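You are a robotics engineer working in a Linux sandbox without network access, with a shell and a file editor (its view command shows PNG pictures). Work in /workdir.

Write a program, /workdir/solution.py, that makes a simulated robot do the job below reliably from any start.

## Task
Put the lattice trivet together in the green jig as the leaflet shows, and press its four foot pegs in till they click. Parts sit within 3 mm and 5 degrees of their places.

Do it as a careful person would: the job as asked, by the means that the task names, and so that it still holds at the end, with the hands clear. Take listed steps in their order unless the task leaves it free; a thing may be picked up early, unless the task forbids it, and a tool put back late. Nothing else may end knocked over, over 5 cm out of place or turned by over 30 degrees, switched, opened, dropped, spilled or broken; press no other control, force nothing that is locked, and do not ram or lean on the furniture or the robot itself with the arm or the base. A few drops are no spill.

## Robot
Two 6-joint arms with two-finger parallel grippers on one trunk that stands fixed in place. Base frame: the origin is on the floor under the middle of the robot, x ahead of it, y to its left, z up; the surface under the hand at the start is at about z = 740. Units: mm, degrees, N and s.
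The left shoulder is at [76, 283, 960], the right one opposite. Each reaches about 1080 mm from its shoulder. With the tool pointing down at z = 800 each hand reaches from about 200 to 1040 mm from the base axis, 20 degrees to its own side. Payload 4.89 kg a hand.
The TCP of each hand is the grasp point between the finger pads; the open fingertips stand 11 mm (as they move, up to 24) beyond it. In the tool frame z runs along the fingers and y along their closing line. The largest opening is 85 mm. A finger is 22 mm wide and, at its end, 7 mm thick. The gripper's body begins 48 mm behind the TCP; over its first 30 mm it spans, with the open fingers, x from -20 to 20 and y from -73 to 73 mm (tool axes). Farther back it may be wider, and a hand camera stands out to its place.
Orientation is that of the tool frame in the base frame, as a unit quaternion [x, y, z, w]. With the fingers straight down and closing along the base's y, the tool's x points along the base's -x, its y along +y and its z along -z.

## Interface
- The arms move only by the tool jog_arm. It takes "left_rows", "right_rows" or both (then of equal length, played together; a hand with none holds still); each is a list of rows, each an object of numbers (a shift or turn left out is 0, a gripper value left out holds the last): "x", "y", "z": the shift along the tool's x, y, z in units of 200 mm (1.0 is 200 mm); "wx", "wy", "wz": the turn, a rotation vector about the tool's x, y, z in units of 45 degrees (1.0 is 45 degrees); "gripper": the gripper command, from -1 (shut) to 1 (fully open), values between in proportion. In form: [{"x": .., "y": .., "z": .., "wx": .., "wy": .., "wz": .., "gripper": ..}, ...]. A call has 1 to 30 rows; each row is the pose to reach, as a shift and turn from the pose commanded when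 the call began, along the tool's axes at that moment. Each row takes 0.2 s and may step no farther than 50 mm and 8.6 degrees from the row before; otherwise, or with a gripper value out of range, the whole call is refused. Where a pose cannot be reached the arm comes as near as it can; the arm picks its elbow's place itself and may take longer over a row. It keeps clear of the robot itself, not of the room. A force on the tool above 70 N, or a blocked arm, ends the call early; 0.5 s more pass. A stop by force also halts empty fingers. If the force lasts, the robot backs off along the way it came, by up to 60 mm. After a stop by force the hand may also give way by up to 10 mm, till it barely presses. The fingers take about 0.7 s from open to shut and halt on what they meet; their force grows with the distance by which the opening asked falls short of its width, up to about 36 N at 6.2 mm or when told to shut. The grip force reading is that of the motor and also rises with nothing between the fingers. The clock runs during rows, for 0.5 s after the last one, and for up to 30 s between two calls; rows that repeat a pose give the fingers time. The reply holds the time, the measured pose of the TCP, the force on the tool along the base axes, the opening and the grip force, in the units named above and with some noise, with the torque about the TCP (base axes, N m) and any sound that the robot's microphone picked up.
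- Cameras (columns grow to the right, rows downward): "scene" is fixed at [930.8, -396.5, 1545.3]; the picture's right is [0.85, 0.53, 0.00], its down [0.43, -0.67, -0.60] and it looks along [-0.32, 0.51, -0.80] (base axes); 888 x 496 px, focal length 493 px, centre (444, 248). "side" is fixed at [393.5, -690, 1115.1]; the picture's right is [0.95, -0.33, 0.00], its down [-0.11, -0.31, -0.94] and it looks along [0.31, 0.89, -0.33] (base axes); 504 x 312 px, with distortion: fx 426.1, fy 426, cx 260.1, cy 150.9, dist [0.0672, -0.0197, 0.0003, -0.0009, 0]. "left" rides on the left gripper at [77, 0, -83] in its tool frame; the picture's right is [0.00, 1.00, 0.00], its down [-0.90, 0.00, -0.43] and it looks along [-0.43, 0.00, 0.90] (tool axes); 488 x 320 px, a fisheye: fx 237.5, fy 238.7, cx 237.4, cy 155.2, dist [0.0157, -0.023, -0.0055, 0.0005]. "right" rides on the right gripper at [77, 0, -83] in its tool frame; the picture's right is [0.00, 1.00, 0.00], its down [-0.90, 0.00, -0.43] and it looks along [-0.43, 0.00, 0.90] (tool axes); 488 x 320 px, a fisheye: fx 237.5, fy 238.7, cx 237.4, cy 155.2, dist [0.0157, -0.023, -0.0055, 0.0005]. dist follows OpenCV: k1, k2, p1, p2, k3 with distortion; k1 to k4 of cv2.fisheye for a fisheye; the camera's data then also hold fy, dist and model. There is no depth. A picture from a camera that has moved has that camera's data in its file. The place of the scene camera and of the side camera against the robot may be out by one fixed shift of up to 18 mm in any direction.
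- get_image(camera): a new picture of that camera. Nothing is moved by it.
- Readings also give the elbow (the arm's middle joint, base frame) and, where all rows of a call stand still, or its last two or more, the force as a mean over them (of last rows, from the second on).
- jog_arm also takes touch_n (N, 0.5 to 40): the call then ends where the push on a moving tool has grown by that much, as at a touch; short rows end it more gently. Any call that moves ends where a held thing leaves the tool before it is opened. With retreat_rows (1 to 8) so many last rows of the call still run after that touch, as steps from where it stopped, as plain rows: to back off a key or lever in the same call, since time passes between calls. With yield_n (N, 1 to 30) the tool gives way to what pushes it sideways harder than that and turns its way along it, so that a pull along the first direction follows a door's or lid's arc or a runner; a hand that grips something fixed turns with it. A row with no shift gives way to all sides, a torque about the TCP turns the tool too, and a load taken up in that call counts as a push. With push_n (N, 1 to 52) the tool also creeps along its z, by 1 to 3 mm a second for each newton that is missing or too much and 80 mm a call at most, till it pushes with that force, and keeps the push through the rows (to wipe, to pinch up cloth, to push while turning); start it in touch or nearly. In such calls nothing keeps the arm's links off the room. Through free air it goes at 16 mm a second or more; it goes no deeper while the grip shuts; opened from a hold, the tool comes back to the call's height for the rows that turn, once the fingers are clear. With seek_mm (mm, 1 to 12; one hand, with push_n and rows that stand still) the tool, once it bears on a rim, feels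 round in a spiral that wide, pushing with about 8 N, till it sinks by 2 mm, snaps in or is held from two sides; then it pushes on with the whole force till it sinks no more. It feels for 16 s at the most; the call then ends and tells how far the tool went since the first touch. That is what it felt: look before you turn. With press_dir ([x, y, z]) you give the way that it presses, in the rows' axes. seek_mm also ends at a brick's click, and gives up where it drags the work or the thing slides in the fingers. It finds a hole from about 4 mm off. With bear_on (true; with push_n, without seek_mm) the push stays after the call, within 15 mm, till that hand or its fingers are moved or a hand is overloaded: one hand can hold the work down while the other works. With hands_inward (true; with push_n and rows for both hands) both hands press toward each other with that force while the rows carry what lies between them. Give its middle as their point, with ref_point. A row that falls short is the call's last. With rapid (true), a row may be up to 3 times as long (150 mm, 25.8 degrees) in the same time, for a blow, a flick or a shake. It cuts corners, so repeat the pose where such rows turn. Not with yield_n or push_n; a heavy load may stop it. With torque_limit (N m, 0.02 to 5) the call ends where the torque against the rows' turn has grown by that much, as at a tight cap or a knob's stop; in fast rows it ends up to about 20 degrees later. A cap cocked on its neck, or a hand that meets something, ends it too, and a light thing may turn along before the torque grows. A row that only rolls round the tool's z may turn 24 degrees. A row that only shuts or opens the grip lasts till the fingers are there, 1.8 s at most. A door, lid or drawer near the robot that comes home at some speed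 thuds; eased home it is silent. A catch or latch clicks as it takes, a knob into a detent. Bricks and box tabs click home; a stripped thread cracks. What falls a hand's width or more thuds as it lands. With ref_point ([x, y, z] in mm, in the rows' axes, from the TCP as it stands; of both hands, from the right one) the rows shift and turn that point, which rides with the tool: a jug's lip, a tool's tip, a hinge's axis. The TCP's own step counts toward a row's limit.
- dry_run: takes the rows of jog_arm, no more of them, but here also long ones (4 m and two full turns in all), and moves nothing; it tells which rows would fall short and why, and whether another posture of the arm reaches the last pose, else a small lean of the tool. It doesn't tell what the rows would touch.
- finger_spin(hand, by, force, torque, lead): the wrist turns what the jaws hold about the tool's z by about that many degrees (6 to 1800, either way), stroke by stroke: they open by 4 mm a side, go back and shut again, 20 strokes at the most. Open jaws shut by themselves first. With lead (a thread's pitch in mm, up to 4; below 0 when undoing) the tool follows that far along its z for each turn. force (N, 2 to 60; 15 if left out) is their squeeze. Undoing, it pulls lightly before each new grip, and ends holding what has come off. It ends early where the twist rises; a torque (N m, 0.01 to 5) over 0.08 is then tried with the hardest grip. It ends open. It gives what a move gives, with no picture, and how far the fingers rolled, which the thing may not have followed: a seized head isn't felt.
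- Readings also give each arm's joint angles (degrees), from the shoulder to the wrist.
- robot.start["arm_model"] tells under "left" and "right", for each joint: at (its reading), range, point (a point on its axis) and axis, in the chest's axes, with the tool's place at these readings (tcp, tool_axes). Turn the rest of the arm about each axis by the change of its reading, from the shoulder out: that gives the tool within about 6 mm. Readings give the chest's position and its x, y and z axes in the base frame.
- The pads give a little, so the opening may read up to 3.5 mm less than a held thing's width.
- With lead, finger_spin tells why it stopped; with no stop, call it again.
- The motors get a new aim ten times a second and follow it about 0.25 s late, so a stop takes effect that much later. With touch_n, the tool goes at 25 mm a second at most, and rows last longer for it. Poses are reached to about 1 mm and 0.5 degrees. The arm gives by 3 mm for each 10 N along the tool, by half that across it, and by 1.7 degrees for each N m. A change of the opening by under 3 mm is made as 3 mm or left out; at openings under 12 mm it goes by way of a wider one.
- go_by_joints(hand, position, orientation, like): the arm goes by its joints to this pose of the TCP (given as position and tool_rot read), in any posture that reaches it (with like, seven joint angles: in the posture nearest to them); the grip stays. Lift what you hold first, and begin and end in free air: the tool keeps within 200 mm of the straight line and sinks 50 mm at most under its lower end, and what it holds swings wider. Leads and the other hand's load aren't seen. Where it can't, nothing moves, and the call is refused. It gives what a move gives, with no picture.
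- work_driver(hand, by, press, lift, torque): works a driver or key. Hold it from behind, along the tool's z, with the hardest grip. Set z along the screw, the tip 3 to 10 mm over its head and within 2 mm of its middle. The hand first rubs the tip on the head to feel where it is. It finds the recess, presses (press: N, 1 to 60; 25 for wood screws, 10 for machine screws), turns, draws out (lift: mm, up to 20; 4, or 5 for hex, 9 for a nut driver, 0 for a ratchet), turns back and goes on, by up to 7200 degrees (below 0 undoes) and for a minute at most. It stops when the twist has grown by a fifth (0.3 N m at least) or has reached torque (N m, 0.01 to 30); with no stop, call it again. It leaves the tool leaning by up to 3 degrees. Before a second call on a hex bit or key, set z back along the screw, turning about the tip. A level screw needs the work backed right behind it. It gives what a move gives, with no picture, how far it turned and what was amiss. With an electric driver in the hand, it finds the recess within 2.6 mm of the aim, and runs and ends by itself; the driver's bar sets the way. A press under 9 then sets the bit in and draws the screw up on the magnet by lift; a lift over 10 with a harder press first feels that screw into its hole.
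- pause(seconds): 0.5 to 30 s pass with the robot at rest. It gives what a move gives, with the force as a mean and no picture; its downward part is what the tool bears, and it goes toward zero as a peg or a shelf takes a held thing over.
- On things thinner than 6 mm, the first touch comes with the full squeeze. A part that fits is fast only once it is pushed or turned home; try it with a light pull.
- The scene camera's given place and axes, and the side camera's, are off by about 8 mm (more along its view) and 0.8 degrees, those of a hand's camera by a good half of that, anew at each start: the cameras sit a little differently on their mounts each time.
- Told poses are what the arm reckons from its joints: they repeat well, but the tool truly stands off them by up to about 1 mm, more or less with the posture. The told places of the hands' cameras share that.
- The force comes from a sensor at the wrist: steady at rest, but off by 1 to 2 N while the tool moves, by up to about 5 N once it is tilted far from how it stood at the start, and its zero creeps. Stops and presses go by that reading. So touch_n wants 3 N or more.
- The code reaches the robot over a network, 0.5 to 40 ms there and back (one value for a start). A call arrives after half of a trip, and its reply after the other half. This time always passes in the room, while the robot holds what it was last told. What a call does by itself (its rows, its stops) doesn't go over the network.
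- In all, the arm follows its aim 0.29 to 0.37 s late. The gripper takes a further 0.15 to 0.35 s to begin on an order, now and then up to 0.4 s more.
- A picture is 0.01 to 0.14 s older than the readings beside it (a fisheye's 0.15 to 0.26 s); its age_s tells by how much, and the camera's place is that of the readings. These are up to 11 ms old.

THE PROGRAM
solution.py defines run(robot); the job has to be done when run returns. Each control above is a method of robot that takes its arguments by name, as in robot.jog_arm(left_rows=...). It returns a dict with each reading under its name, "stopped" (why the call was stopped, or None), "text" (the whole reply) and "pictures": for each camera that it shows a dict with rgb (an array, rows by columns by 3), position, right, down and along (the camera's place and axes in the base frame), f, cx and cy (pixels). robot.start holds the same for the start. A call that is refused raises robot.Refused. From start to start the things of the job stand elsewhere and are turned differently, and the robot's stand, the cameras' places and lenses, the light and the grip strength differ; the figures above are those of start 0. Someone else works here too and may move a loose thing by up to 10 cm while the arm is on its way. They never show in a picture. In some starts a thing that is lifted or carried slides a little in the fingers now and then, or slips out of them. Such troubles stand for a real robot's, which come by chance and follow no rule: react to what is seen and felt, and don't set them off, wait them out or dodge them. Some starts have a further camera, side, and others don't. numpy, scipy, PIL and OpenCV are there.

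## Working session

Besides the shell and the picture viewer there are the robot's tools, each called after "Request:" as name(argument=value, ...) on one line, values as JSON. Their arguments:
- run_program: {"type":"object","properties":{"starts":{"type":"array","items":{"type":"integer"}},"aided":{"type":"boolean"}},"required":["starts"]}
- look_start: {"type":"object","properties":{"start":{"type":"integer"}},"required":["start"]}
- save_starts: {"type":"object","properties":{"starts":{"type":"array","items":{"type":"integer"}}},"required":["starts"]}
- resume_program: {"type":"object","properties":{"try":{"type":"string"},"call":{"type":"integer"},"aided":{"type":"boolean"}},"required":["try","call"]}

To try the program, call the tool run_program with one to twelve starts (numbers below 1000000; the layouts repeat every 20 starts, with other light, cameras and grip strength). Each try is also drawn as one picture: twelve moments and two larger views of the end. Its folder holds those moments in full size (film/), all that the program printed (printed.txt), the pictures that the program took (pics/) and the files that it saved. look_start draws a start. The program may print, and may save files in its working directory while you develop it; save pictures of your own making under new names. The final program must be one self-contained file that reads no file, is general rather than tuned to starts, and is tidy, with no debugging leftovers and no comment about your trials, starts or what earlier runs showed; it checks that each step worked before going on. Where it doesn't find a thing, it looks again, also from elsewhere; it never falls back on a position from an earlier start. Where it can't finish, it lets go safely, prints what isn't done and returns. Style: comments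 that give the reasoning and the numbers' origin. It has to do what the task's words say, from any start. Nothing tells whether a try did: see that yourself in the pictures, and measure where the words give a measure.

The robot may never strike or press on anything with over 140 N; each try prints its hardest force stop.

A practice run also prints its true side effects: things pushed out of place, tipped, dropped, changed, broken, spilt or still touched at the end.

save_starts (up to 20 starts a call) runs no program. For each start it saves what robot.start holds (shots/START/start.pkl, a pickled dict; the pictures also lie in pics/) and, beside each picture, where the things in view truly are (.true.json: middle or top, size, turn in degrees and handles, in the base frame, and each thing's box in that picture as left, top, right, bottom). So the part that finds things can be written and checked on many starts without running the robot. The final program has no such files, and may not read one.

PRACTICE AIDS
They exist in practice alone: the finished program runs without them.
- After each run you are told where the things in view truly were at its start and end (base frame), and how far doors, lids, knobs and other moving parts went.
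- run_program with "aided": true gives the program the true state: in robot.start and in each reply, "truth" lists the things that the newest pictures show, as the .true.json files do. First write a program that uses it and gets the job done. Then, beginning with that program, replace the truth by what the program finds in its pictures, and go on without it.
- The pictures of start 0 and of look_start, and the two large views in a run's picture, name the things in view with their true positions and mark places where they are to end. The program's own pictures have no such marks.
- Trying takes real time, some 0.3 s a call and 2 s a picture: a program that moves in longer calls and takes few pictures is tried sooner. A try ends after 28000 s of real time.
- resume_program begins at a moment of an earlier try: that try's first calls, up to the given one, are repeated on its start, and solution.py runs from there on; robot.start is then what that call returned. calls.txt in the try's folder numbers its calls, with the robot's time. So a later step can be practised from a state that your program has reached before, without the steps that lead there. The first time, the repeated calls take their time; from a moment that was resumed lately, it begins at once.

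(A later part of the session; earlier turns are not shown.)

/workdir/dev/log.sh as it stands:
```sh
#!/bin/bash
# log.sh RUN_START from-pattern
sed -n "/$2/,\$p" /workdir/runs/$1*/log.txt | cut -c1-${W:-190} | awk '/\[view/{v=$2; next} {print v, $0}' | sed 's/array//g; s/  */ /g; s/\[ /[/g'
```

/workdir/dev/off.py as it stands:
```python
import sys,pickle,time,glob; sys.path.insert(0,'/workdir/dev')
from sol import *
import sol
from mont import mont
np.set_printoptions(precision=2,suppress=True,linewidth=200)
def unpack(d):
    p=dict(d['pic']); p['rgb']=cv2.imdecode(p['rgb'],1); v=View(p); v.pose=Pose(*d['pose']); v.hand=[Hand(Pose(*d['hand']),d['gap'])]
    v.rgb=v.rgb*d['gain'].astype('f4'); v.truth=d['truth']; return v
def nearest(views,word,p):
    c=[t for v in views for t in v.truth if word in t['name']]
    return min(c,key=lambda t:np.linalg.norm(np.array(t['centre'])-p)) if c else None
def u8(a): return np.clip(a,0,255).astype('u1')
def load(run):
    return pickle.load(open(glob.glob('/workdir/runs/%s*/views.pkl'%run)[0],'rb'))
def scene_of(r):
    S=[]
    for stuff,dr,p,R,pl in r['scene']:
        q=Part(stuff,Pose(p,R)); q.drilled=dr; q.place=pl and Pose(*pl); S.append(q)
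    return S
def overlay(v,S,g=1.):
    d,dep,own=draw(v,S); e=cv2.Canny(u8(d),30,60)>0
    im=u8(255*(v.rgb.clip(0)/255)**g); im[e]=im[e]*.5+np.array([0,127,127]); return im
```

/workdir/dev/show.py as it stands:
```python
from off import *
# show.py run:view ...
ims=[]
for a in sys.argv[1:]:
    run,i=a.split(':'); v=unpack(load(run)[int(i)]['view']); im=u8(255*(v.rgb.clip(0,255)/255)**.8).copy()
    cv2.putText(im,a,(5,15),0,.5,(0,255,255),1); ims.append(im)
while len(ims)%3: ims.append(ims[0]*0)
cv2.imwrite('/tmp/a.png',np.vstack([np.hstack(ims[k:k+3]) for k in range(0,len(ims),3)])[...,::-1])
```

```bash
cd /workdir/dev; W=170 ./log.sh 017_start126 "== foot peg" | grep -v "  jig\| jig \[" | head -90; grep -c drag ../runs/017_start*/log.txt
```

```text
 == foot peg [69. -69.] time 1115.7
102] pick 121/224 left [0.3 -0. 0. ] [0. 0. 19.] 34 moved [0.1 0.8 0. 0. 0. 0.3] 0.94 @[154. -76. 3.] tilt 0 err [0.2 0.5 -0.3] tt 0
102] grip 16.0 [-0.6 -0. 19.2] force 41.3
102] route [([155., -77., 35.]), ([133., -75., 35.]), ([112., -73., 43.]), ([90., -71., 49.]), ([69., -69., 49.])]
103] load 1 [-0.4 0.5 -0. ] [0. -0. -0.] 0.90 @[69. -69. 39.] tilt 0 err [-0.4 0.9 -0.1] tt 2 gap 16.0
104] load 1 [0.2 -0.1 -0. ] [0. -0. -0.] 0.98 @[69. -69. 36.] tilt 0 err [-0. 1.2 -0.6] tt 2 gap 16.0
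104] touch 0 0 5.2 5.1 [-0.1 -0.3] 
104] heard snap
104] press -0.4 0.0 [-3.0, 2.7, 16.9] None
104] == foot peg [-69. -69.] time 1147.6
105] pick 125/229 left [0.5 -0. -0. ] [0. 0. 19.] 34 moved [0.7 1.2 0. -0. 0. 0.5] 1.00 @[155. -26. 2.] tilt 0 err [0.6 0.6 -0.3] tt 0
105] grip 16.0 [0.2 -0. 18.9] force 41.1
105] route [([154., -26., 35.]), ([98., -97., 34.]), ([43., -128., 21.]), ([-13., -118., 28.]), ([-69., -69., 48.])]
105] SABOTAGE foot peg 25 29
105] the foot peg slipped out of the fingers; trying again
109] spots [('0.90', ([-42., -5., 17.])), ('0.28', ([80., -37., 42.])), ('0.28', ([80., 7., 42.])), ('0.27', ([88., 25., 30.]))]
112] spots [('0.92', ([-42., -5., 17.]))]
112] identify peg 0.62 202/270 @[-47. -6. 11.] tilt 57 err [-0.6 0.4 -0.6] tt 55 roll 56 False
112] == foot peg [-69. -69.] time 1202.3
113] pick 209/295 left [12.9 -6.6 -0. ] [-2.7 20.5 17.4] 33 moved [-0.1 -0.6 1. -0.1 0.5 0.3] 0.60 @[-46. -6. 11.] tilt 57 err [0.5 0.5 -0.6] tt 55
113] the fingers missed the foot peg; trying again
117] spots [('0.85', ([-41., -4., 17.])), ('0.28', ([85., -22., 42.])), ('0.28', ([18., 110., 42.])), ('0.28', ([85., 20., 42.]))]
120] spots [('0.88', ([-41., -4., 17.]))]
120] identify peg 0.61 195/273 @[-47. -6. 11.] tilt 67 err [-0.6 0.7 0.4] tt 63 roll 67 False
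120] == foot peg [-69. -69.] time 1257.3
120] drag None
120] the foot peg lay where no hand could take it; trying again
124] spots [('0.85', ([-42., -5., 17.])), ('0.28', ([84., -20., 42.])), ('0.28', ([16., 110., 29.])), ('0.28', ([84., 20., 42.]))]
127] spots [('0.88', ([-42., -5., 17.]))]
127] identify peg 0.53 182/269 @[-47. -7. 11.] tilt 59 err [-0.4 0.8 0.7] tt 63 roll 59 False
127] == foot peg [-69. -69.] time 1304.4
128] pick 185/292 left [14.4 -9.3 -0. ] [4. 24.2 12.8] 33 moved [-0.5 0.3 -0.3 0.1 0.5 0.3] 0.71 @[-47. -7. 11.] tilt 59 err [-0.6 0.1 0.7] tt 63
128] the fingers missed the foot peg; trying again
132] spots [('0.84', ([-40., -5., 11.])), ('0.28', ([-106., -61., 4.])), ('0.28', ([83., 19., 42.])), ('0.28', ([20., -113., 42.]))]
135] spots [('0.86', ([-41., -5., 17.]))]
135] identify peg 0.55 175/272 @[-48. -8. 12.] tilt 78 err [-0.8 -0.9 2.3] tt 64 roll 78 False
135] == foot peg [-69. -69.] time 1363.5
135] drag None
135] the foot peg lay where no hand could take it; trying again
139] spots [('0.81', ([-40., -4., 11.])), ('0.28', ([-106., -60., 4.])), ('0.28', ([86., 20., 42.])), ('0.28', ([15., 110., 35.]))]
142] spots [('0.87', ([-40., -4., 11.]))]
142] identify peg 0.58 171/245 @[-45. -7. 8.] tilt 51 err [1.4 0.4 -1.5] tt 64 roll 51 False
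142] == foot peg [-69. -69.] time 1413.8
142] drag None
142] the foot peg lay where no hand could take it; trying again
146] spots [('0.83', ([-41., -4., 17.])), ('0.28', ([85., -22., 42.])), ('0.28', ([89., 28., 36.])), ('0.28', ([17., 110., 29.]))]
149] spots [('0.87', ([-41., -4., 17.]))]
149] identify peg 0.61 185/267 @[-47. -7. 10.] tilt 61 err [-0.3 0.4 0.1] tt 64 roll 60 False
149] == foot peg [-69. -69.] time 1461.0
150] pick 173/282 left [14.5 -0.5 0. ] [3.6 23.1 13.5] 33 moved [-0.9 -0.3 0.8 -0. -0.2 -0.1] 0.60 @[-46. -7. 10.] tilt 61 err [0.8 -0.1 0.1] tt 64
150] the fingers missed the foot peg; trying again
154] spots [('0.82', ([-41., -5., 11.])), ('0.28', ([85., -22., 42.])), ('0.28', ([21., -115., 42.])), ('0.28', ([17., 109., 30.]))]
157] spots [('0.86', ([-41., -5., 17.]))]
157] identify peg 0.48 184/280 @[-47. -6. 11.] tilt 78 err [-0.6 1.8 1.6] tt 65 roll 78 False
157] == foot peg [-69. -69.] time 1516.8
157] drag None
157] the foot peg lay where no hand could take it; trying again
161] spots [('0.84', ([-41., -4., 11.])), ('0.28', ([21., -112., 36.])), ('0.28', ([17., 110., 30.])), ('0.28', ([85., -20., 43.]))]
164] spots [('0.86', ([-39., -4., 11.]))]
164] identify peg 0.44 179/261 @[-47. -7. 10.] tilt 62 err [0. 0.9 0.5] tt 65 roll 62 False
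164] == foot peg [-69. -69.] time 1568.2
164] drag None
164] the foot peg lay where no hand could take it; trying again
168] spots [('0.82', ([-42., -5., 11.])), ('0.28', ([84., -22., 42.])), ('0.28', ([18., 109., 36.])), ('0.28', ([20., -115., 42.]))]
171] spots [('0.85', ([-42., -5., 17.]))]
171] identify peg 0.55 184/265 @[-47. -6. 9.] tilt 71 err [-0.3 1.3 0.5] tt 65 roll 71 False
171] == foot peg [-69. -69.] time 1618.5
171] drag None
171] the foot peg lay where no hand could take it; trying again
175] spots [('0.83', ([-41., -4., 11.])), ('0.28', ([19., 110., 36.])), ('0.28', ([21., -112., 36.])), ('0.28', ([85., 20., 42.]))]
178] spots [('0.85', ([-39., -4., 11.])), ('0.12', ([-55., -8., 11.]))]
178] identify peg 0.62 162/276 @[-48. -9. 13.] tilt 86 err [-1. -1. 3.9] tt 65 roll 86 False
178] == foot peg [-69. -69.] time 1668.4
178] drag None
178] the foot peg lay where no hand could take it; trying again
182] spots [('0.82', ([-41., -4., 11.])), ('0.28', ([85., 20., 42.])), ('0.28', ([17., 110., 36.])), ('0.28', ([19., -112., 36.]))]
185] spots [('0.86', ([-41., -4., 17.]))]
185] identify peg 0.58 179/261 @[-47. -7. 10.] tilt 60 err [0.1 0.8 1.1] tt 65 roll 60 False
185] == foot peg [-69. -69.] time 1718.3
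186] pick 178/280 left [15.3 -0.2 0. ] [3.4 23.1 13.5] 33 moved [-0.1 -0.5 0.8 -0. -0.2 -0.1] 0.60 @[-46. -7. 10.] tilt 60 err [1. 1.1 1.1] tt 65
186] the fingers missed the foot peg; trying again
190] spots [('0.83', ([-41., -4., 10.])), ('0.28', ([19., 110., 35.])), ('0.28', ([85., -22., 42.])), ('0.28', ([85., 22., 42.]))]
193] spots [('0.85', ([-41., -4., 17.]))]
193] identify peg 0.53 180/263 @[-47. -6. 9.] tilt 67 err [-1.1 1.1 0.8] tt 66 roll 66 False
193] == foot peg [-69. -69.] time 1777.2
193] drag None
193] the foot peg lay where no hand could take it; trying again
197] spots [('0.82', ([-40., -4., 11.])), ('0.28', ([84., -22., 42.])), ('0.28', ([22., -114., 42.])), ('0.28', ([84., 20., 42.]))]
200] spots [('0.85', ([-40., -4., 11.]))]
200] identify peg 0.55 176/267 @[-47. -7. 10.] tilt 61 err [-1.3 1. 1.6] tt 66 roll 61 False
../runs/017_start120/log.txt:0
../runs/017_start123/log.txt:0
../runs/017_start124/log.txt:0
../runs/017_start126/log.txt:13
../runs/017_start127/log.txt:0
../runs/017_start129/log.txt:1
../runs/017_start131/log.txt:0
../runs/017_start132/log.txt:0
../runs/017_start133/log.txt:2
../runs/017_start135/log.txt:1
../runs/017_start137/log.txt:1
../runs/017_start138/log.txt:0
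```

```bash
cd /workdir/dev; python3 show.py 017_start126:110 017_start126:112 017_start126:113 017_start126:120 017_start126:128 017_start126:150; for s in 129 133 135 137; do grep -B3 -A8 "drag" ../runs/017_start$s/log.txt | grep -v "view\|  jig" | cut -c1-170; echo ------; done; grep -h "trying again" ../runs/017_*/log.txt | sed 's/[0-9]\+/N/' | sort | uniq -c | sort -rn
```

```text
    spots [('0.63', array([ 4.,  0., 24.])), ('0.16', array([ 93., -18.,  36.])), ('0.15', array([174.,  -0.,  36.])), ('0.14', array([198.,  10.,   5.]))]
    identify maple 0.64 2111/2914 @[-0. -2. 20.] tilt 38 err [0.3 0.2 1. ] tt 37 roll -38 0.0020939408079214262
== plain maple slat [  0. -23.] time 613.8
    drag [30.   0.1 -0. ]
the plain maple slat lay where no hand could take it; trying again
    spots [('0.68', array([-0., -4., 24.])), ('0.23', array([-142.,   -4.,   36.])), ('0.15', array([190.,  11.,  24.])), ('0.14', array([214.,  -1., -13.]))]
    identify maple 0.90 2269/2868 @[ 1. -2. 15.] tilt 1 err [0.2 0.  0.8] tt 0 roll 1 0.00779287271439757
------
    spots [('0.85', array([-0., 19., 17.])), ('0.15', array([182.,  14.,  24.])), ('0.11', array([192., 156.,   5.])), ('0.10', array([ 195., -128.,    5.]))]
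    identify maple 0.66 2294/2970 @[-1. 18. 11.] tilt 42 err [-0.9 -0.1 -1. ] tt 42 roll -42 -0.02461399585550597
== plain maple slat [ 0. 23.] time 398.2
    drag [29.   7.8 -0. ]
the plain maple slat lay where no hand could take it; trying again
    spots [('0.87', array([ 1., 19., 18.])), ('0.15', array([189.,  24.,  24.])), ('0.14', array([213.,  32., -13.])), ('0.12', array([-141.,   27.,   42.]))]
    identify maple 0.67 2235/2866 @[ 1. 18. 11.] tilt 40 err [-0.1  0.5  0.2] tt 40 roll -40 -0.021232341688334103
== plain maple slat [ 0. 23.] time 455.5
    drag [29.   7.9 -0.1]
the plain maple slat lay where no hand could take it; trying again
    spots [('0.86', array([-0., 20., 18.])), ('0.15', array([182.,  37.,  37.])), ('0.15', array([208.,  16.,  -7.])), ('0.13', array([-142.,   26.,   42.]))]
    identify maple 0.69 2090/2768 @[ 0. 20.  5.] tilt 12 err [-1.6  1.4 -6.3] tt 37 roll -12 -0.01662910937916554
------
    spots [('0.81', array([  3., -70.,  11.])), ('0.15', array([174., -71.,  36.])), ('0.14', array([199., -63.,   5.])), ('0.11', array([ -2., -46.,  42.]))]
    identify maple 0.61 2256/2946 @[  1. -71.   9.] tilt 32 err [ 0.9  0.8 -1. ] tt 35 roll -32 1.1261892183714508
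== drilled maple slat [  0. -69.] time 664.9
    drag None
the drilled maple slat lay where no hand could take it; trying again
    spots [('0.82', array([  1., -69.,  17.])), ('0.15', array([183., -57.,  24.])), ('0.12', array([ -3., -45.,  42.])), ('0.11', array([ 142., -201.,   42.]))]
    identify maple 0.64 2316/2937 @[  1. -71.  10.] tilt 36 err [0.3 0.7 0.3] tt 35 roll -36 1.12608378397608
------
    spots [('0.76', array([19., -3., 11.])), ('0.43', array([ -7., -14.,  42.])), ('0.15', array([181., -15.,  36.])), ('0.15', array([207., -11.,  -7.]))]
    identify walnut 0.64 1393/3272 @[18. -1.  7.] tilt 43 err [ 1.1 -0.8 -1.1] tt 45 roll 43 0.03411066271612393
== plain walnut slat [23.  0.] time 250.7
    drag [14.9 26.  -0.1]
the plain walnut slat lay where no hand could take it; trying again
    spots [('0.74', array([25., -1., 11.])), ('0.25', array([-1., -9., 42.])), ('0.15', array([202.,  12.,   5.])), ('0.12', array([212., 154., -13.]))]
    identify walnut 0.88 1665/3424 @[24. -0.  8.] tilt 18 err [ 1.   0.  -0.7] tt 20 roll 18 -0.014659277288094113
------
     23 tumbled; trying again
     11 the plain maple slat has to be laid down and taken anew; trying again
     11 the foot peg lay where no hand could take it; trying again
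     10 the plain maple slat slipped out of the fingers; trying again
     10 the drilled maple slat has to be laid down and taken anew; trying again
      8 the drilled walnut slat slipped out of the fingers; trying again
      7 the fingers met something beside the drilled walnut slat; trying again
      5 the plain walnut slat slipped out of the fingers; trying again
      5 the plain maple slat lay where no hand could take it; trying again
      5 the fingers missed the foot peg; trying again
      5 the drilled maple slat slipped out of the fingers; trying again
      3 the foot peg slipped out of the fingers; trying again
      2 the drilled walnut slat is not where it was; trying again
      2 the drilled walnut slat has to be laid down and taken anew; trying again
      1 the plain walnut slat lay where no hand could take it; trying again
      1 the plain walnut slat is not where it was; trying again
      1 the plain maple slat has slid too far in the fingers; trying again
      1 the fingers missed the drilled maple slat; trying again
      1 the fingers met something beside the plain maple slat; trying again
      1 the drilled maple slat lay where no hand could take it; trying again
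      1 sabotage kept hold; trying again
```

View /tmp/a.png

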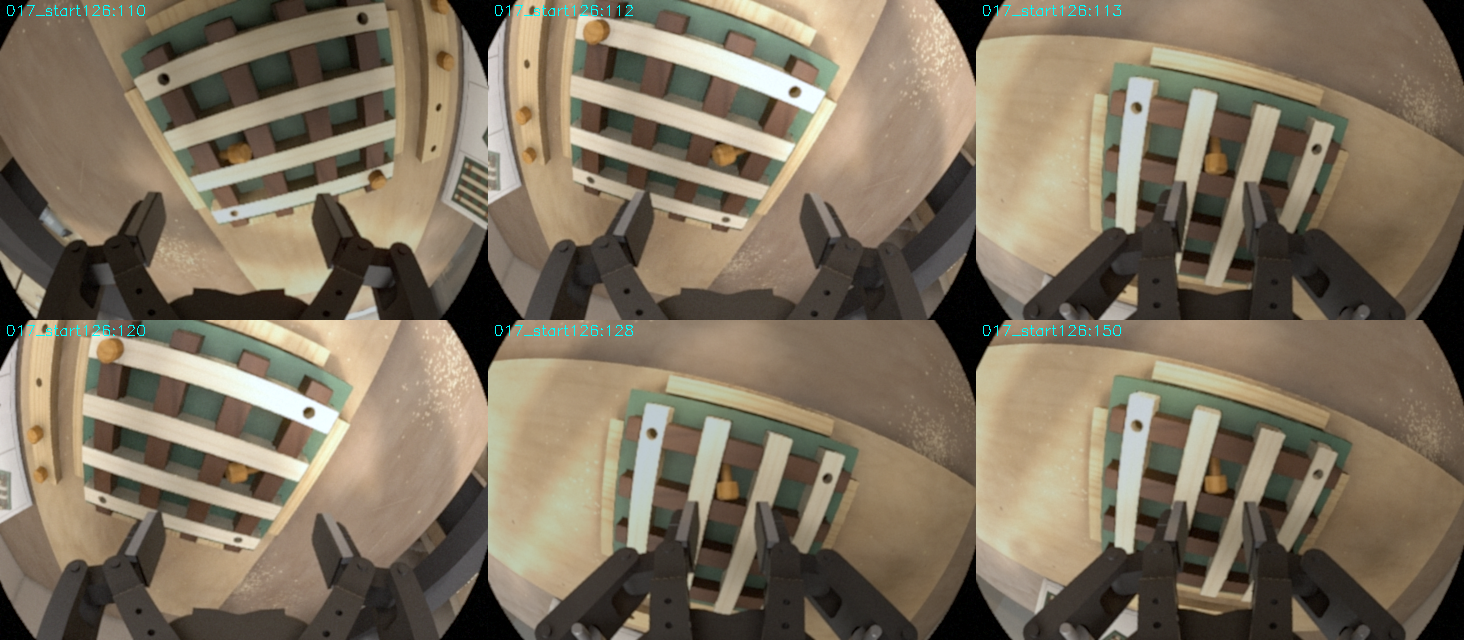

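```bash
cd /workdir/runs; ls | sed 's/_start.*//' | uniq -c | tr '\n' ' '; echo; for d in 0*_start*; do f=$d/log.txt; [ -f $f ] || f=$d/printed.txt; grep -v "\[view\|  jig\|spots" $f | awk -v d=$d '/SABOTAGE/{s=NR} /slipped/ && NR>s+1 {print d, "|", substr(prev,1,110), "|", $0; w=1} /identify/ && w {print "       ->", substr($0,1,90); w=0} {prev=$0}'; done | sed 's/array//g; s/  */ /g' | cut -c1-220
```

```text
      1 002       1 003       2 004       1 005       1 006       6 007       6 008       2 009       2 010      12 011      12 012      12 013       1 014      10 015      10 016      12 017 
010_start22 | route [([-63., 245., 8.]), ([-53., 213., 14.]), ([-43., 162., 20.]), ([-33., 91., | the plain walnut slat slipped out of the fingers; trying again
 -> identify walnut 0.64 @[-45. 205. -17.] tilt 164 err [ 3.5 14.3 -18.5] tt 3 roll 166 
010_start22 | route [([-44., 206., 21.]), ([-17., 195., 19.]), ([-47., 188., 15.]), ([-84., 258., | the plain walnut slat slipped out of the fingers
 -> identify walnut 0.75 @[-128. 267. -24.] tilt 2 err [ 0.4 -0.1 -0.8] tt 0 roll 2 -0.0
011_start40 | route [([ 49., 245., 8.]), ([ 54., 214., 14.]), ([ 59., 163., 20.]), ([64., 91., 2 | the drilled walnut slat slipped out of the fingers; trying again
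 -> identify walnut 0.45 @[ 51. 210. -5.] tilt 32 err [-1.8 1.5 -1.9] tt 0 roll 32 -0.06
011_start43 | route [([-62., 245., 8.]), ([-52., 214., 14.]), ([-43., 163., 20.]), ([-33., 91., | the plain walnut slat slipped out of the fingers; trying again
 -> identify walnut 0.84 @[-50. 199. 2.] tilt 3 err [ 0.2 -0.2 -0.2] tt 3 roll 1 -0.0293
011_start45 | route [([ -6., 244., 7.]), ([ 9., 213., 14.]), ([ 3., 162., 20.]), ([-23., 91., | the drilled walnut slat slipped out of the fingers; trying again
 -> identify walnut 0.89 @[ 7. 190. 3.] tilt 3 err [ 0.4 -0.6 1. ] tt 3 roll -1 1.5747
011_start45 | route [([ 47., -244., 9.]), ([ 65., -226., 9.]), ([ 64., -168., 9.]), ([ 4 | the drilled maple slat slipped out of the fingers; trying again
 -> identify maple 0.71 @[ 63. -233. -3.] tilt 1 err [-0.9 0.4 -0.4] tt 0 roll 1 0.867
011_start47 | route [([105., 245., 8.]), ([ 54., 214., 11.]), ([ 24., 163., 20.]), ([13., 91., 2 | the plain walnut slat slipped out of the fingers; trying again
 -> identify walnut 0.79 @[ 50. 210. -3.] tilt 0 err [-0.3 0.3 0.3] tt 0 roll 0 -0.0107
011_start48 | route [([ 50., 245., 7.]), ([ 55., 214., 14.]), ([ 60., 162., 20.]), ([64., 91., 2 | the drilled walnut slat slipped out of the fingers; trying again
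 -> identify walnut 0.50 @[ 66. 125. 5.] tilt 10 err [ 1.6 -0.3 -1.4] tt 6 roll 8 1.0399
011_start52 | route [([105., 245., 8.]), ([ 55., 214., 11.]), ([ 24., 163., 20.]), ([13., 91., 2 | the plain walnut slat slipped out of the fingers; trying again
 -> identify walnut 0.70 @[16. 61. 10.] tilt 3 err [-0.4 0.5 -0.1] tt 0 roll 3 -0.0050109
011_start52 | route [([ -7., -244., 28.]), ([ -5., -237., 28.]), ([ -4., -190., 27.]), ([ | the plain maple slat slipped out of the fingers; trying again
 -> identify maple 0.66 @[ -1. -165. 17.] tilt 0 err [-0.2 0.3 -0.2] tt 0 roll 0 -0.00
012_start65 | route [([ -6., 245., 7.]), ([ 8., 213., 14.]), ([ 3., 162., 20.]), ([-23., 91., | the drilled walnut slat slipped out of the fingers; trying again
 -> identify walnut 0.92 1209/3391 @[ 7. 227. -3.] tilt 1 err [ 0.8 -0.4 1.1] tt 0 roll
012_start65 | route [([ -7., -244., 27.]), ([ -5., -238., 26.]), ([ -4., -191., 26.]), ([ | the plain maple slat slipped out of the fingers; trying again
 -> identify maple 0.71 949/3439 @[ -3. -219. 17.] tilt 1 err [-0.1 0.4 0.3] tt 0 rol
012_start65 | route [([ 48., -245., 8.]), ([ 65., -226., 8.]), ([ 63., -168., 7.]), ([ 4 | the drilled maple slat slipped out of the fingers; trying again
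 -> identify maple 0.72 1038/3589 @[ 61. -185. -4.] tilt 1 err [0.5 0.2 0. ] tt 0 roll 
012_start68 | route [([105., 245., 9.]), ([ 55., 244., 9.]), ([ 24., 203., 15.]), ([ 14., 121., | the plain walnut slat slipped out of the fingers; trying again
 -> identify walnut 0.95 1422/3370 @[ 58. 242. -2.] tilt 1 err [-0.5 0.4 0.5] tt 0 roll
013_start73 | route [([ 49., 245., 7.]), ([ 54., 184., 20.]), ([ 59., 122., 20.]), ([64., 61., 2 | the drilled walnut slat slipped out of the fingers; trying again
 -> identify walnut 0.63 1868/3394 @[68. 22. 9.] tilt 9 err [ 1.1 0.2 -0.6] tt 0 roll 9 
013_start74 | route [([ -5., 245., 7.]), ([ 10., 214., 14.]), ([ 4., 162., 20.]), ([-23., 91., | the drilled walnut slat slipped out of the fingers; trying again
 -> identify walnut 0.82 1232/3391 @[ 5. 210. -2.] tilt 1 err [ 0.1 -0.1 0. ] tt 0 roll
013_start74 | route [([ -62., -245., 12.]), ([ -47., -201., 11.]), ([ -31., -157., 11.]), ([ - | the drilled maple slat slipped out of the fingers; trying again
 -> identify maple 0.80 1088/3413 @[ -36. -174. -2.] tilt 1 err [-0.5 -0.2 -0.2] tt 0 ro
015_start104 | the plain walnut slat is not where it was; trying again | the drilled maple slat slipped out of the fingers; trying again
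015_start105 | the plain maple slat has slid too far in the fingers; trying again | the drilled maple slat slipped out of the fingers; trying again
016_start112 | route [([ -6., 245., 7.]), ([ 8., 214., 14.]), ([ 3., 162., 20.]), ([-23., 91., | the drilled walnut slat slipped out of the fingers; trying again
 -> identify walnut 0.72 1182/3054 @[-10. 124. 7.] tilt 7 err [0.9 0.1 0.1] tt 7 roll 1 
016_start112 | grip 20.0 [-0.3 -0. 22. ] force 42.0 | the drilled maple slat slipped out of the fingers; trying again
 -> identify maple 0.75 2035/3062 @[ 30. -68. 20.] tilt 57 err [ 0.8 -0.6 1.5] tt 60 rol
016_start114 | route [([-63., 246., 9.]), ([-53., 214., 15.]), ([-43., 163., 21.]), ([-33., 91., | the plain walnut slat slipped out of the fingers; trying again
 -> identify walnut 0.82 1704/3326 @[-48. 206. -3.] tilt 1 err [ 0.1 -0.2 0.4] tt 0 roll
016_start114 | route [([154., 25., 35.]), ([98., 96., 33.]), ([ 42., 127., 20.]), ([-13., 118., 2 | the foot peg slipped out of the fingers; trying again
 -> identify peg 0.54 99/220 @[ 59. 122. 3.] tilt 0 err [-0.7 -0.3 0. ] tt 0 roll -0 Fa
016_start116 | route [([ 49., 245., 7.]), ([ 54., 214., 14.]), ([ 59., 162., 20.]), ([64., 91., 2 | the drilled walnut slat slipped out of the fingers; trying again
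 -> identify walnut 0.85 1823/3317 @[69. 35. 8.] tilt 3 err [-0.3 0.1 -1. ] tt 2 roll 3 
017_start124 | route [([ 49., 245., 8.]), ([ 54., 184., 20.]), ([ 59., 122., 20.]), ([64., 61., 2 | the drilled walnut slat slipped out of the fingers; trying again
 -> identify walnut 0.83 2091/3326 @[70. 9. 7.] tilt 4 err [ 0.3 -0.6 -1.2] tt 2 roll 3 
017_start133 | route [([ 104., -246., 21.]), ([ 77., -220., 28.]), ([ 51., -174., 28.]), ([ | the plain maple slat slipped out of the fingers; trying again
 -> identify maple 0.76 1493/3515 @[ 104. -236. -4.] tilt 90 err [ 0.4 0.7 -0.2] tt 90 
017_start135 | route [([ 49., -245., 8.]), ([ 67., -226., 8.]), ([ 65., -168., 8.]), ([ 4 | the drilled maple slat slipped out of the fingers; trying again
 -> identify maple 0.75 1374/3408 @[ 66. -222. -3.] tilt 1 err [0. 0.1 0.2] tt 0 roll 
```

```bash
cd /workdir/dev; grep -c "met something" ../runs/017_*/log.txt | grep -v ":0"; grep -c "trying again" ../runs/017_*/log.txt | tr '\n' ' ' | sed 's/..\/runs\/017_start//g; s/\/log.txt//g'; echo; W=200 ./log.sh 017_start126 "== " | grep -v " jig \[\|spots\|load \|touch\|press" | head -60
```

```text
../runs/017_start126/log.txt:1
../runs/017_start127/log.txt:6
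../runs/017_start138/log.txt:1
120:6 123:4 124:10 126:27 127:13 129:7 131:8 132:9 133:9 135:7 137:9 138:5 
 == drilled walnut slat [-69. 0.] time 79.6
17] pick 705/2468 left [-87.8 0. 0. ] [0. 0. 22.] 36 moved [-0. -0.4 0. 0. -0. -0.1] 0.88 @[-7. 246. -4.] tilt 0 err [-0.1 0.7 -0.3] tt 0
17] grip 18.0 [-0.5 -0. 22.3] force 40.6
17] route [([-7., 245., 7.]), ([7., 214., 14.]), ([2., 163., 20.]), ([-24., 91., 20.]), ([-69., -0., 20.])]
19] == drilled walnut slat [69. 0.] time 129.6
20] pick 581/2466 left [-92.1 0. 0. ] [0. 0. 22.] 36 moved [-0.4 0.2 0. -0. 0. 0.2] 0.79 @[49. 245. -3.] tilt 0 err [0.2 0.4 -0.3] tt 0
20] grip 18.0 [-0.5 -0. 22.1] force 40.5
20] route [([49., 244., 7.]), ([54., 213., 14.]), ([59., 162., 20.]), ([64., 91., 20.]), ([69., 0., 20.])]
22] == plain walnut slat [-23. 0.] time 170.4
23] pick 886/2481 left [-89.3 0. -0. ] [0. 0. 22.] 36 moved [-0.2 -0.2 0. -0. -0. -0. ] 0.89 @[-64. 245. -3.] tilt 0 err [-0.2 0.6 -0.3] tt 0
23] grip 18.0 [-0.5 -0. 22.8] force 41.3
23] route [([-64., 244., 8.]), ([-53., 213., 14.]), ([-43., 162., 20.]), ([-33., 91., 20.]), ([-23., 0., 20.])]
25] == plain walnut slat [23. 0.] time 211.3
26] pick 618/2474 left [-90.8 0. 0. ] [0. 0. 22.] 36 moved [0.2 -0.2 0. 0. -0. -0. ] 0.74 @[105. 245. -3.] tilt 0 err [0.2 0.6 -0.3] tt 0
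26] grip 18.0 [0.2 -0. 21.6] force 40.8
26] route [([105., 245., 8.]), ([55., 244., 8.]), ([24., 203., 15.]), ([14., 121., 20.]), ([23., -0., 20.])]
28] == plain maple slat [0. 23.] time 255.4
29] pick 1388/2377 right [-89.3 0. 0. ] [0. 0. 22.] 36 moved [0.2 0.4 0. 0. -0. -0. ] 0.99 @[-8. -245. -3.] tilt 0 err [0.1 -0. 0.2] tt 0
29] grip 18.0 [-0.1 -0. 21.9] force 41.1
29] route [([-8., -245., 28.]), ([-6., -238., 28.]), ([-4., -191., 27.]), ([-2., -104., 35.]), ([0., 23., 35.])]
31] == plain maple slat [0. -23.] time 309.1
32] pick 1458/2390 right [89.3 -0. 0. ] [0. 0. 22.] 36 moved [-0.3 0.4 -0. -0. -0. -0. ] 1.00 @[104. -245. -3.] tilt 0 err [0.1 0.2 0.2] tt 0
32] grip 18.0 [-0. -0. 21.8] force 40.6
32] route [([104., -245., 17.]), ([78., -219., 27.]), ([52., -174., 27.]), ([26., -108., 35.]), ([0., -23., 35.])]
32] tumble
32] SABOTAGE plain maple slat 6 35
32] tumbled; trying again
36] identify maple 0.76 1508/3156 @[90. -233. -4.] tilt 1 err [-0.2 0.5 -0. ] tt 0 roll 1 -0.0007170909197176496
36] == plain maple slat [0. -23.] time 348.5
37] pick 1398/2391 right [72.6 -0.1 0.7] [0. 0. 22.] 36 moved [0.1 0. -0. -0. 0. 0. ] 0.99 @[90. -233. -4.] tilt 1 err [-0.2 0.7 -0. ] tt 0
37] grip 18.0 [0.2 -0. 21.7] force 40.3
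37] route [([90., -233., 26.]), ([68., -211., 26.]), ([45., -168., 26.]), ([23., -106., 35.]), ([0., -23., 35.])]
37] SABOTAGE plain maple slat 10 28
37] the plain maple slat slipped out of the fingers; trying again
41] identify maple 0.83 1391/3293 @[36. -142. -5.] tilt 90 err [-0.3 0.1 -0.3] tt 90 roll -90 0.05740174379243341
41] == plain maple slat [0. -23.] time 399.8
42] pick 1144/2022 right [14.9 -0. 0.4] [-34.5 -22. 0. ] 38 moved [0.3 -0. -0.4 0. 0.1 -0. ] 0.90 @[36. -142. -5.] tilt 90 err [0.1 -0.2 -0.3] tt 90
42] grip 20.0 [-34.9 -0. 22.3] force 40.3
43] the plain maple slat has to be laid down and taken anew; trying again
43] route [([37., -142., 27.]), ([27., -135., 28.]), ([18., -109., 29.]), ([10., -64., 39.]), ([-0., -0., 39.])]
43] SABOTAGE plain maple slat 6 18
43] the plain maple slat slipped out of the fingers
47] identify maple 0.87 1514/3028 @[16. -105. 7.] tilt 76 err [-0.4 0.6 -0.4] tt 76 roll -76 0.008914691582901564
47] == plain maple slat [0. -23.] time 459.0
48] pick 1242/1924 right [-0.1 10. 13.7] [-12.5 -27.6 0. ] 38 moved [-0. -0. -0.1 -0. 0.1 -0. ] 0.87 @[16. -106. 7.] tilt 76 err [-0.4 0.4 -0.4] tt 76
48] grip 20.0 [-7.3 -0. 29.8] force 40.8
49] the plain maple slat has to be laid down and taken anew; trying again
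49] route [([14., -106., 32.]), ([11., -78., 39.]), ([7., -50., 39.]), ([4., -23., 39.]), ([0., -0., 39.])]
49] SABOTAGE plain maple slat 5 12
49] the plain maple slat slipped out of the fingers
53] identify maple 0.86 2186/3000 @[7. -24. 18.] tilt 136 err [-0.3 -0.5 0.3] tt 135 roll -136 None
53] == plain maple slat [0. -23.] time 519.9
54] pick 1959/2534 right [-0.2 0.1 43.8] [-7.7 -0. -28. ] 36 moved [-0.2 0. -0. -0. 0.2 0.2] 0.91 @[7. -24. 18.] tilt 136 err [-0.5 -0.5 0.3] tt 135
54] grip 18.0 [-7.7 -0. 27.4] force 41.6
55] the plain maple slat has to be laid down and taken anew; trying again
55] route [([6., -24., 39.]), ([5., -18., 39.]), ([3., -12., 39.]), ([2., -6., 39.]), ([0., -0., 39.])]
55] hand over right [-0.1 -0.1 45. ] [646. 2. 838.] [700. 35. 832.]
55] grip 20.0 [46. -0. 18.6] force 41.2
55] put down [0. -0. -45.] [-0. 0. 47.]
59] identify maple 0.96 2268/2972 @[0. -19. 10.] tilt 34 err [0.5 0.2 -0.9] tt 36 roll 34 -0.022191588490058204
```

```bash
cd /workdir/dev; W=200 ./log.sh 017_start127 "== " | grep -v " jig \[\|spots\|load \|touch\|press" | head -48; echo; W=200 ./log.sh 017_start126 "== " | grep -v " jig \[\|spots\|load \|touch\|press" | sed -n 56,100p
```

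```text
 == drilled walnut slat [-69. 0.] time 76.8
17] pick 341/2578 left [-87.5 -0. 0. ] [0. 0. 22.] 36 moved [-0.1 0.9 -0. 0. 0. 0.1] 0.66 @[-6. 245. -4.] tilt 0 err [0.3 0.2 -0.9] tt 0
17] grip 18.1 [-0. -0. 21.8] force 23.7
17] route [([-6., 245., 7.]), ([8., 214., 14.]), ([3., 162., 20.]), ([-23., 91., 20.]), ([-69., -0., 20.])]
17] SABOTAGE drilled walnut slat 3 26
17] the drilled walnut slat slipped out of the fingers; trying again
21] identify walnut 0.86 1368/3327 @[13. 209. -2.] tilt 1 err [0.2 0.5 -0.5] tt 0 roll 1 1.0644741682386694
21] == drilled walnut slat [-69. 0.] time 121.3
22] pick 276/2516 left [91.5 -0. 0. ] [-26.8 0. 22. ] 36 moved [0.4 0.2 -0. -0. -0. -0.1] 0.70 @[13. 209. -2.] tilt 0 err [0.4 0.2 -0.7] tt 0
22] the fingers met something beside the drilled walnut slat; trying again
26] identify walnut 0.88 1348/3372 @[13. 209. -2.] tilt 1 err [0.3 0.3 -0.6] tt 0 roll 1 1.016501956381669
26] == drilled walnut slat [-69. 0.] time 166.8
27] pick 255/2499 left [91.6 -0. -0. ] [-26.8 0. 22. ] 36 moved [0.2 0.3 -0. 0. -0. -0.1] 0.69 @[13. 209. -2.] tilt 0 err [0.6 0.1 -0.4] tt 0
27] the fingers met something beside the drilled walnut slat; trying again
31] identify walnut 0.87 1345/3360 @[13. 209. -2.] tilt 1 err [0.4 0.6 -0.7] tt 0 roll 1 1.0990653341494971
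31] == drilled walnut slat [-69. 0.] time 214.2
32] pick 267/2547 left [91.5 -0. 0. ] [-23. 0. 22.] 36 moved [0.5 -0.1 0. -0. -0. -0.2] 0.69 @[13. 209. -2.] tilt 0 err [0.3 0. -0.6] tt 0
32] the fingers met something beside the drilled walnut slat; trying again
36] identify walnut 0.87 1353/3366 @[13. 209. -3.] tilt 1 err [0.5 0.6 -1. ] tt 0 roll 1 1.0274591381142317
36] == drilled walnut slat [-69. 0.] time 260.2
37] pick 245/2410 left [91.6 -0. -0. ] [-34.5 0. 22. ] 36 moved [0.6 -0.1 -0. 0. -0. -0. ] 0.67 @[13. 209. -2.] tilt 0 err [0.4 -0. -0.5] tt 0
37] the fingers met something beside the drilled walnut slat; trying again
41] identify walnut 0.88 1342/3354 @[13. 210. -2.] tilt 1 err [0.4 0.6 -0.7] tt 0 roll 1 0.9446358290934945
41] == drilled walnut slat [-69. 0.] time 307.5
42] pick 187/2545 left [91.5 -0. -0. ] [-23. 0. 22.] 36 moved [0.7 0. -0. 0. -0. -0.1] 0.71 @[13. 209. -1.] tilt 0 err [0.4 -0.1 0. ] tt 0
42] the fingers met something beside the drilled walnut slat; trying again
46] identify walnut 0.85 1315/3368 @[13. 209. -2.] tilt 1 err [0.4 0.3 -0.4] tt 0 roll 1 0.9562432904913954
46] == drilled walnut slat [-69. 0.] time 353.5
47] pick 293/2478 left [91.5 -0. 0. ] [-30.7 0. 22. ] 36 moved [0. 0.2 -0. -0. -0. -0.1] 0.69 @[13. 209. -3.] tilt 0 err [0.6 0.3 -0.7] tt 0
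47] the fingers met something beside the drilled walnut slat; trying again
51] identify walnut 0.90 1351/3362 @[13. 210. -2.] tilt 1 err [0.4 0.6 -0.8] tt 0 roll 1 1.1015398713995417
51] == drilled walnut slat [-69. 0.] time 399.5
52] pick 315/2610 left [91.6 -0. -0. ] [-15.3 0. 24. ] 36 moved [0.4 -0.1 -0. 0. -0. -0.1] 0.70 @[13. 209. -2.] tilt 0 err [0.3 0.2 -0.4] tt 0
52] grip 18.1 [15.8 -0. 23.5] force 23.9
52] route [([13., 209., 15.]), ([-8., 126., 20.]), ([-28., 64., 20.]), ([-49., 22., 20.]), ([-69., -0., 20.])]
52] tumble
52] SABOTAGE drilled walnut slat 6 23
52] tumbled; trying again
56] identify walnut 0.75 1189/3148 @[7. 164. 5.] tilt 5 err [-0.6 0.1 -1.2] tt 5 roll 1 1.3155222876112893
56] == drilled walnut slat [-69. 0.] time 454.5
57] pick 580/2505 left [91. -4.7 -1.1] [0. 0. 22.] 36 moved [0.3 -0.1 -0. -0. -0. -0.1] 0.69 @[7. 164. 5.] tilt 5 err [-0.6 -0.2 -1.2] tt 5
57] grip 18.1 [-0.2 -0. 22. ] force 23.8
58] route [([7., 164., 16.]), ([-12., 93., 21.]), ([-31., 42., 21.]), ([-50., 11., 20.]), ([-69., -0., 20.])]
58] SABOTAGE drilled walnut slat 8 19
58] the drilled walnut slat slipped out of the fingers; trying again
62] identify walnut 0.81 1864/3235 @[-23. 64. 9.] tilt 4 err [-0.3 -0.2 -1.1] tt 2 roll 3 0.6878440593140022
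62] == drilled walnut slat [-69. 0.] time 510.1
63] pick 1235/2532 left [90.5 2.6 -2.6] [0. 0. 22.] 36 moved [0.3 -0. 0. 0. -0. -0. ] 0.71 @[-23. 63. 9.] tilt 4 err [-0.4 -0.4 -1.1] tt 2

55] route [([6., -24., 39.]), ([5., -18., 39.]), ([3., -12., 39.]), ([2., -6., 39.]), ([0., -0., 39.])]
55] hand over right [-0.1 -0.1 45. ] [646. 2. 838.] [700. 35. 832.]
55] grip 20.0 [46. -0. 18.6] force 41.2
55] put down [0. -0. -45.] [-0. 0. 47.]
59] identify maple 0.96 2268/2972 @[0. -19. 10.] tilt 34 err [0.5 0.2 -0.9] tt 36 roll 34 -0.022191588490058204
59] == plain maple slat [0. -23.] time 606.0
59] drag [-90. 0.2 0.1]
59] the plain maple slat lay where no hand could take it; trying again
66] identify maple 0.85 2273/2960 @[-9. -20. 10.] tilt 33 err [-8.4 1. -1. ] tt 35 roll 33 -0.014762343962731734
66] == plain maple slat [0. -23.] time 684.3
66] drag [-90. 0.2 0.1]
66] the plain maple slat lay where no hand could take it; trying again
73] identify maple 0.76 1892/2840 @[-30. -20. 10.] tilt 33 err [-29.4 0.4 -1. ] tt 36 roll 33 0.03576253735999988
73] == plain maple slat [0. -23.] time 758.5
74] pick 1212/2208 left [0.1 -0.1 0. ] [-15.3 8.9 13.8] 44 moved [3.6 0.1 -0.1 0. -0. -0. ] 0.75 @[-27. -20. 10.] tilt 33 err [-25.9 0.5 -1. ] tt 36
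74] the fingers met something beside the plain maple slat; trying again
78] identify maple 0.94 2320/3004 @[-0. -20. 10.] tilt 33 err [0.4 0.7 -1. ] tt 35 roll 33 -0.03091867559056284
78] == plain maple slat [0. -23.] time 802.3
79] pick 1872/2312 left [-0.1 0.1 33.4] [0. 0. 28.] 26 moved [0.2 -0.1 0.1 -0. -0.1 -0.1] 1.00 @[-0. -20. 10.] tilt 33 err [0.6 0.6 -1. ] tt 35
79] grip 18.0 [-0.1 -0. 28.6] force 40.8
80] route [([-0., -20., 41.]), ([-0., -22., 39.]), ([-0., -24., 37.]), ([-0., -26., 36.]), ([-0., -23., 36.])]
80] SABOTAGE plain maple slat 6 10
80] the plain maple slat slipped out of the fingers; trying again
84] identify maple 0.89 2364/3135 @[-0. -24. 9.] tilt 9 err [0.5 0.9 -1.2] tt 9 roll -9 -0.002162231326079343
84] == plain maple slat [0. -23.] time 861.8
85] pick 1805/2313 left [-0. 0.1 -8.9] [0. 0. 22.] 36 moved [-0.1 -0.1 -0. 0. -0. 0. ] 1.00 @[-0. -24. 9.] tilt 9 err [0.4 0.9 -1.2] tt 9
85] grip 18.0 [-0.3 -0. 21.9] force 40.5
86] route [([0., -24., 37.]), ([0., -23., 37.]), ([0., -23., 37.]), ([-0., -22., 37.]), ([-0., -23., 37.])]
88] == drilled maple slat [0. 69.] time 920.3
89] pick 1348/2380 right [87.5 0. -0. ] [0. 0. 22.] 36 moved [0.3 -0.4 -0. -0. -0. -0.3] 0.97 @[48. -246. -3.] tilt 0 err [-0. 0.4 0.2] tt 0
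89] grip 18.0 [0.1 -0. 21.3] force 40.8
89] route [([48., -246., 8.]), ([66., -228., 8.]), ([64., -169., 8.]), ([42., -70., 35.]), ([-0., 69., 35.])]
91] == drilled maple slat [0. -69.] time 972.3
92] pick 593/2590 right [-88.1 1.2 11.3] [0. -0. -22.] 36 moved [0.9 0.4 -0.1 -0. 0. 0. ] 0.46 @[-62. -246. -2.] tilt 169 err [1.6 -0.3 0.2] tt 0
92] grip 18.0 [0.4 -0. 22.8] force 41.0
93] the drilled maple slat has to be laid down and taken anew; trying again
93] route [([-62., -245., 12.]), ([-43., -243., 13.]), ([-28., -199., 13.]), ([-17., -117., 21.]), ([0., 0., 39.])]
93] hand over right [-0.1 -0. 44.9] [655. 5. 835.] [608. 34. 833.]
93] grip 20.0 [-45.8 -0. 19.6] force 40.4
93] put down [0. -0. -45.] [-0. -0. 47.]
97] identify maple 0.90 2335/3054 @[0. -4. 15.] tilt 4 err [0.1 -0.5 -0.5] tt 0 roll -4 1.1399095062850142
97] == drilled maple slat [0. -69.] time 1055.6
98] pick 2247/2363 left [1.2 -0. -4. ] [0. 0. 28.] 36 moved [0. 0.2 0. 0. 0. -0.1] 0.98 @[0. -4. 15.] tilt 4 err [0.1 -0.2 -0.5] tt 0
98] grip 18.5 [0.5 -0. 28.1] force 40.7
99] route [([-0., -4., 36.]), ([-0., -20., 36.]), ([-0., -36., 36.]), ([-0., -52., 36.]), ([-0., -69., 35.])]
```

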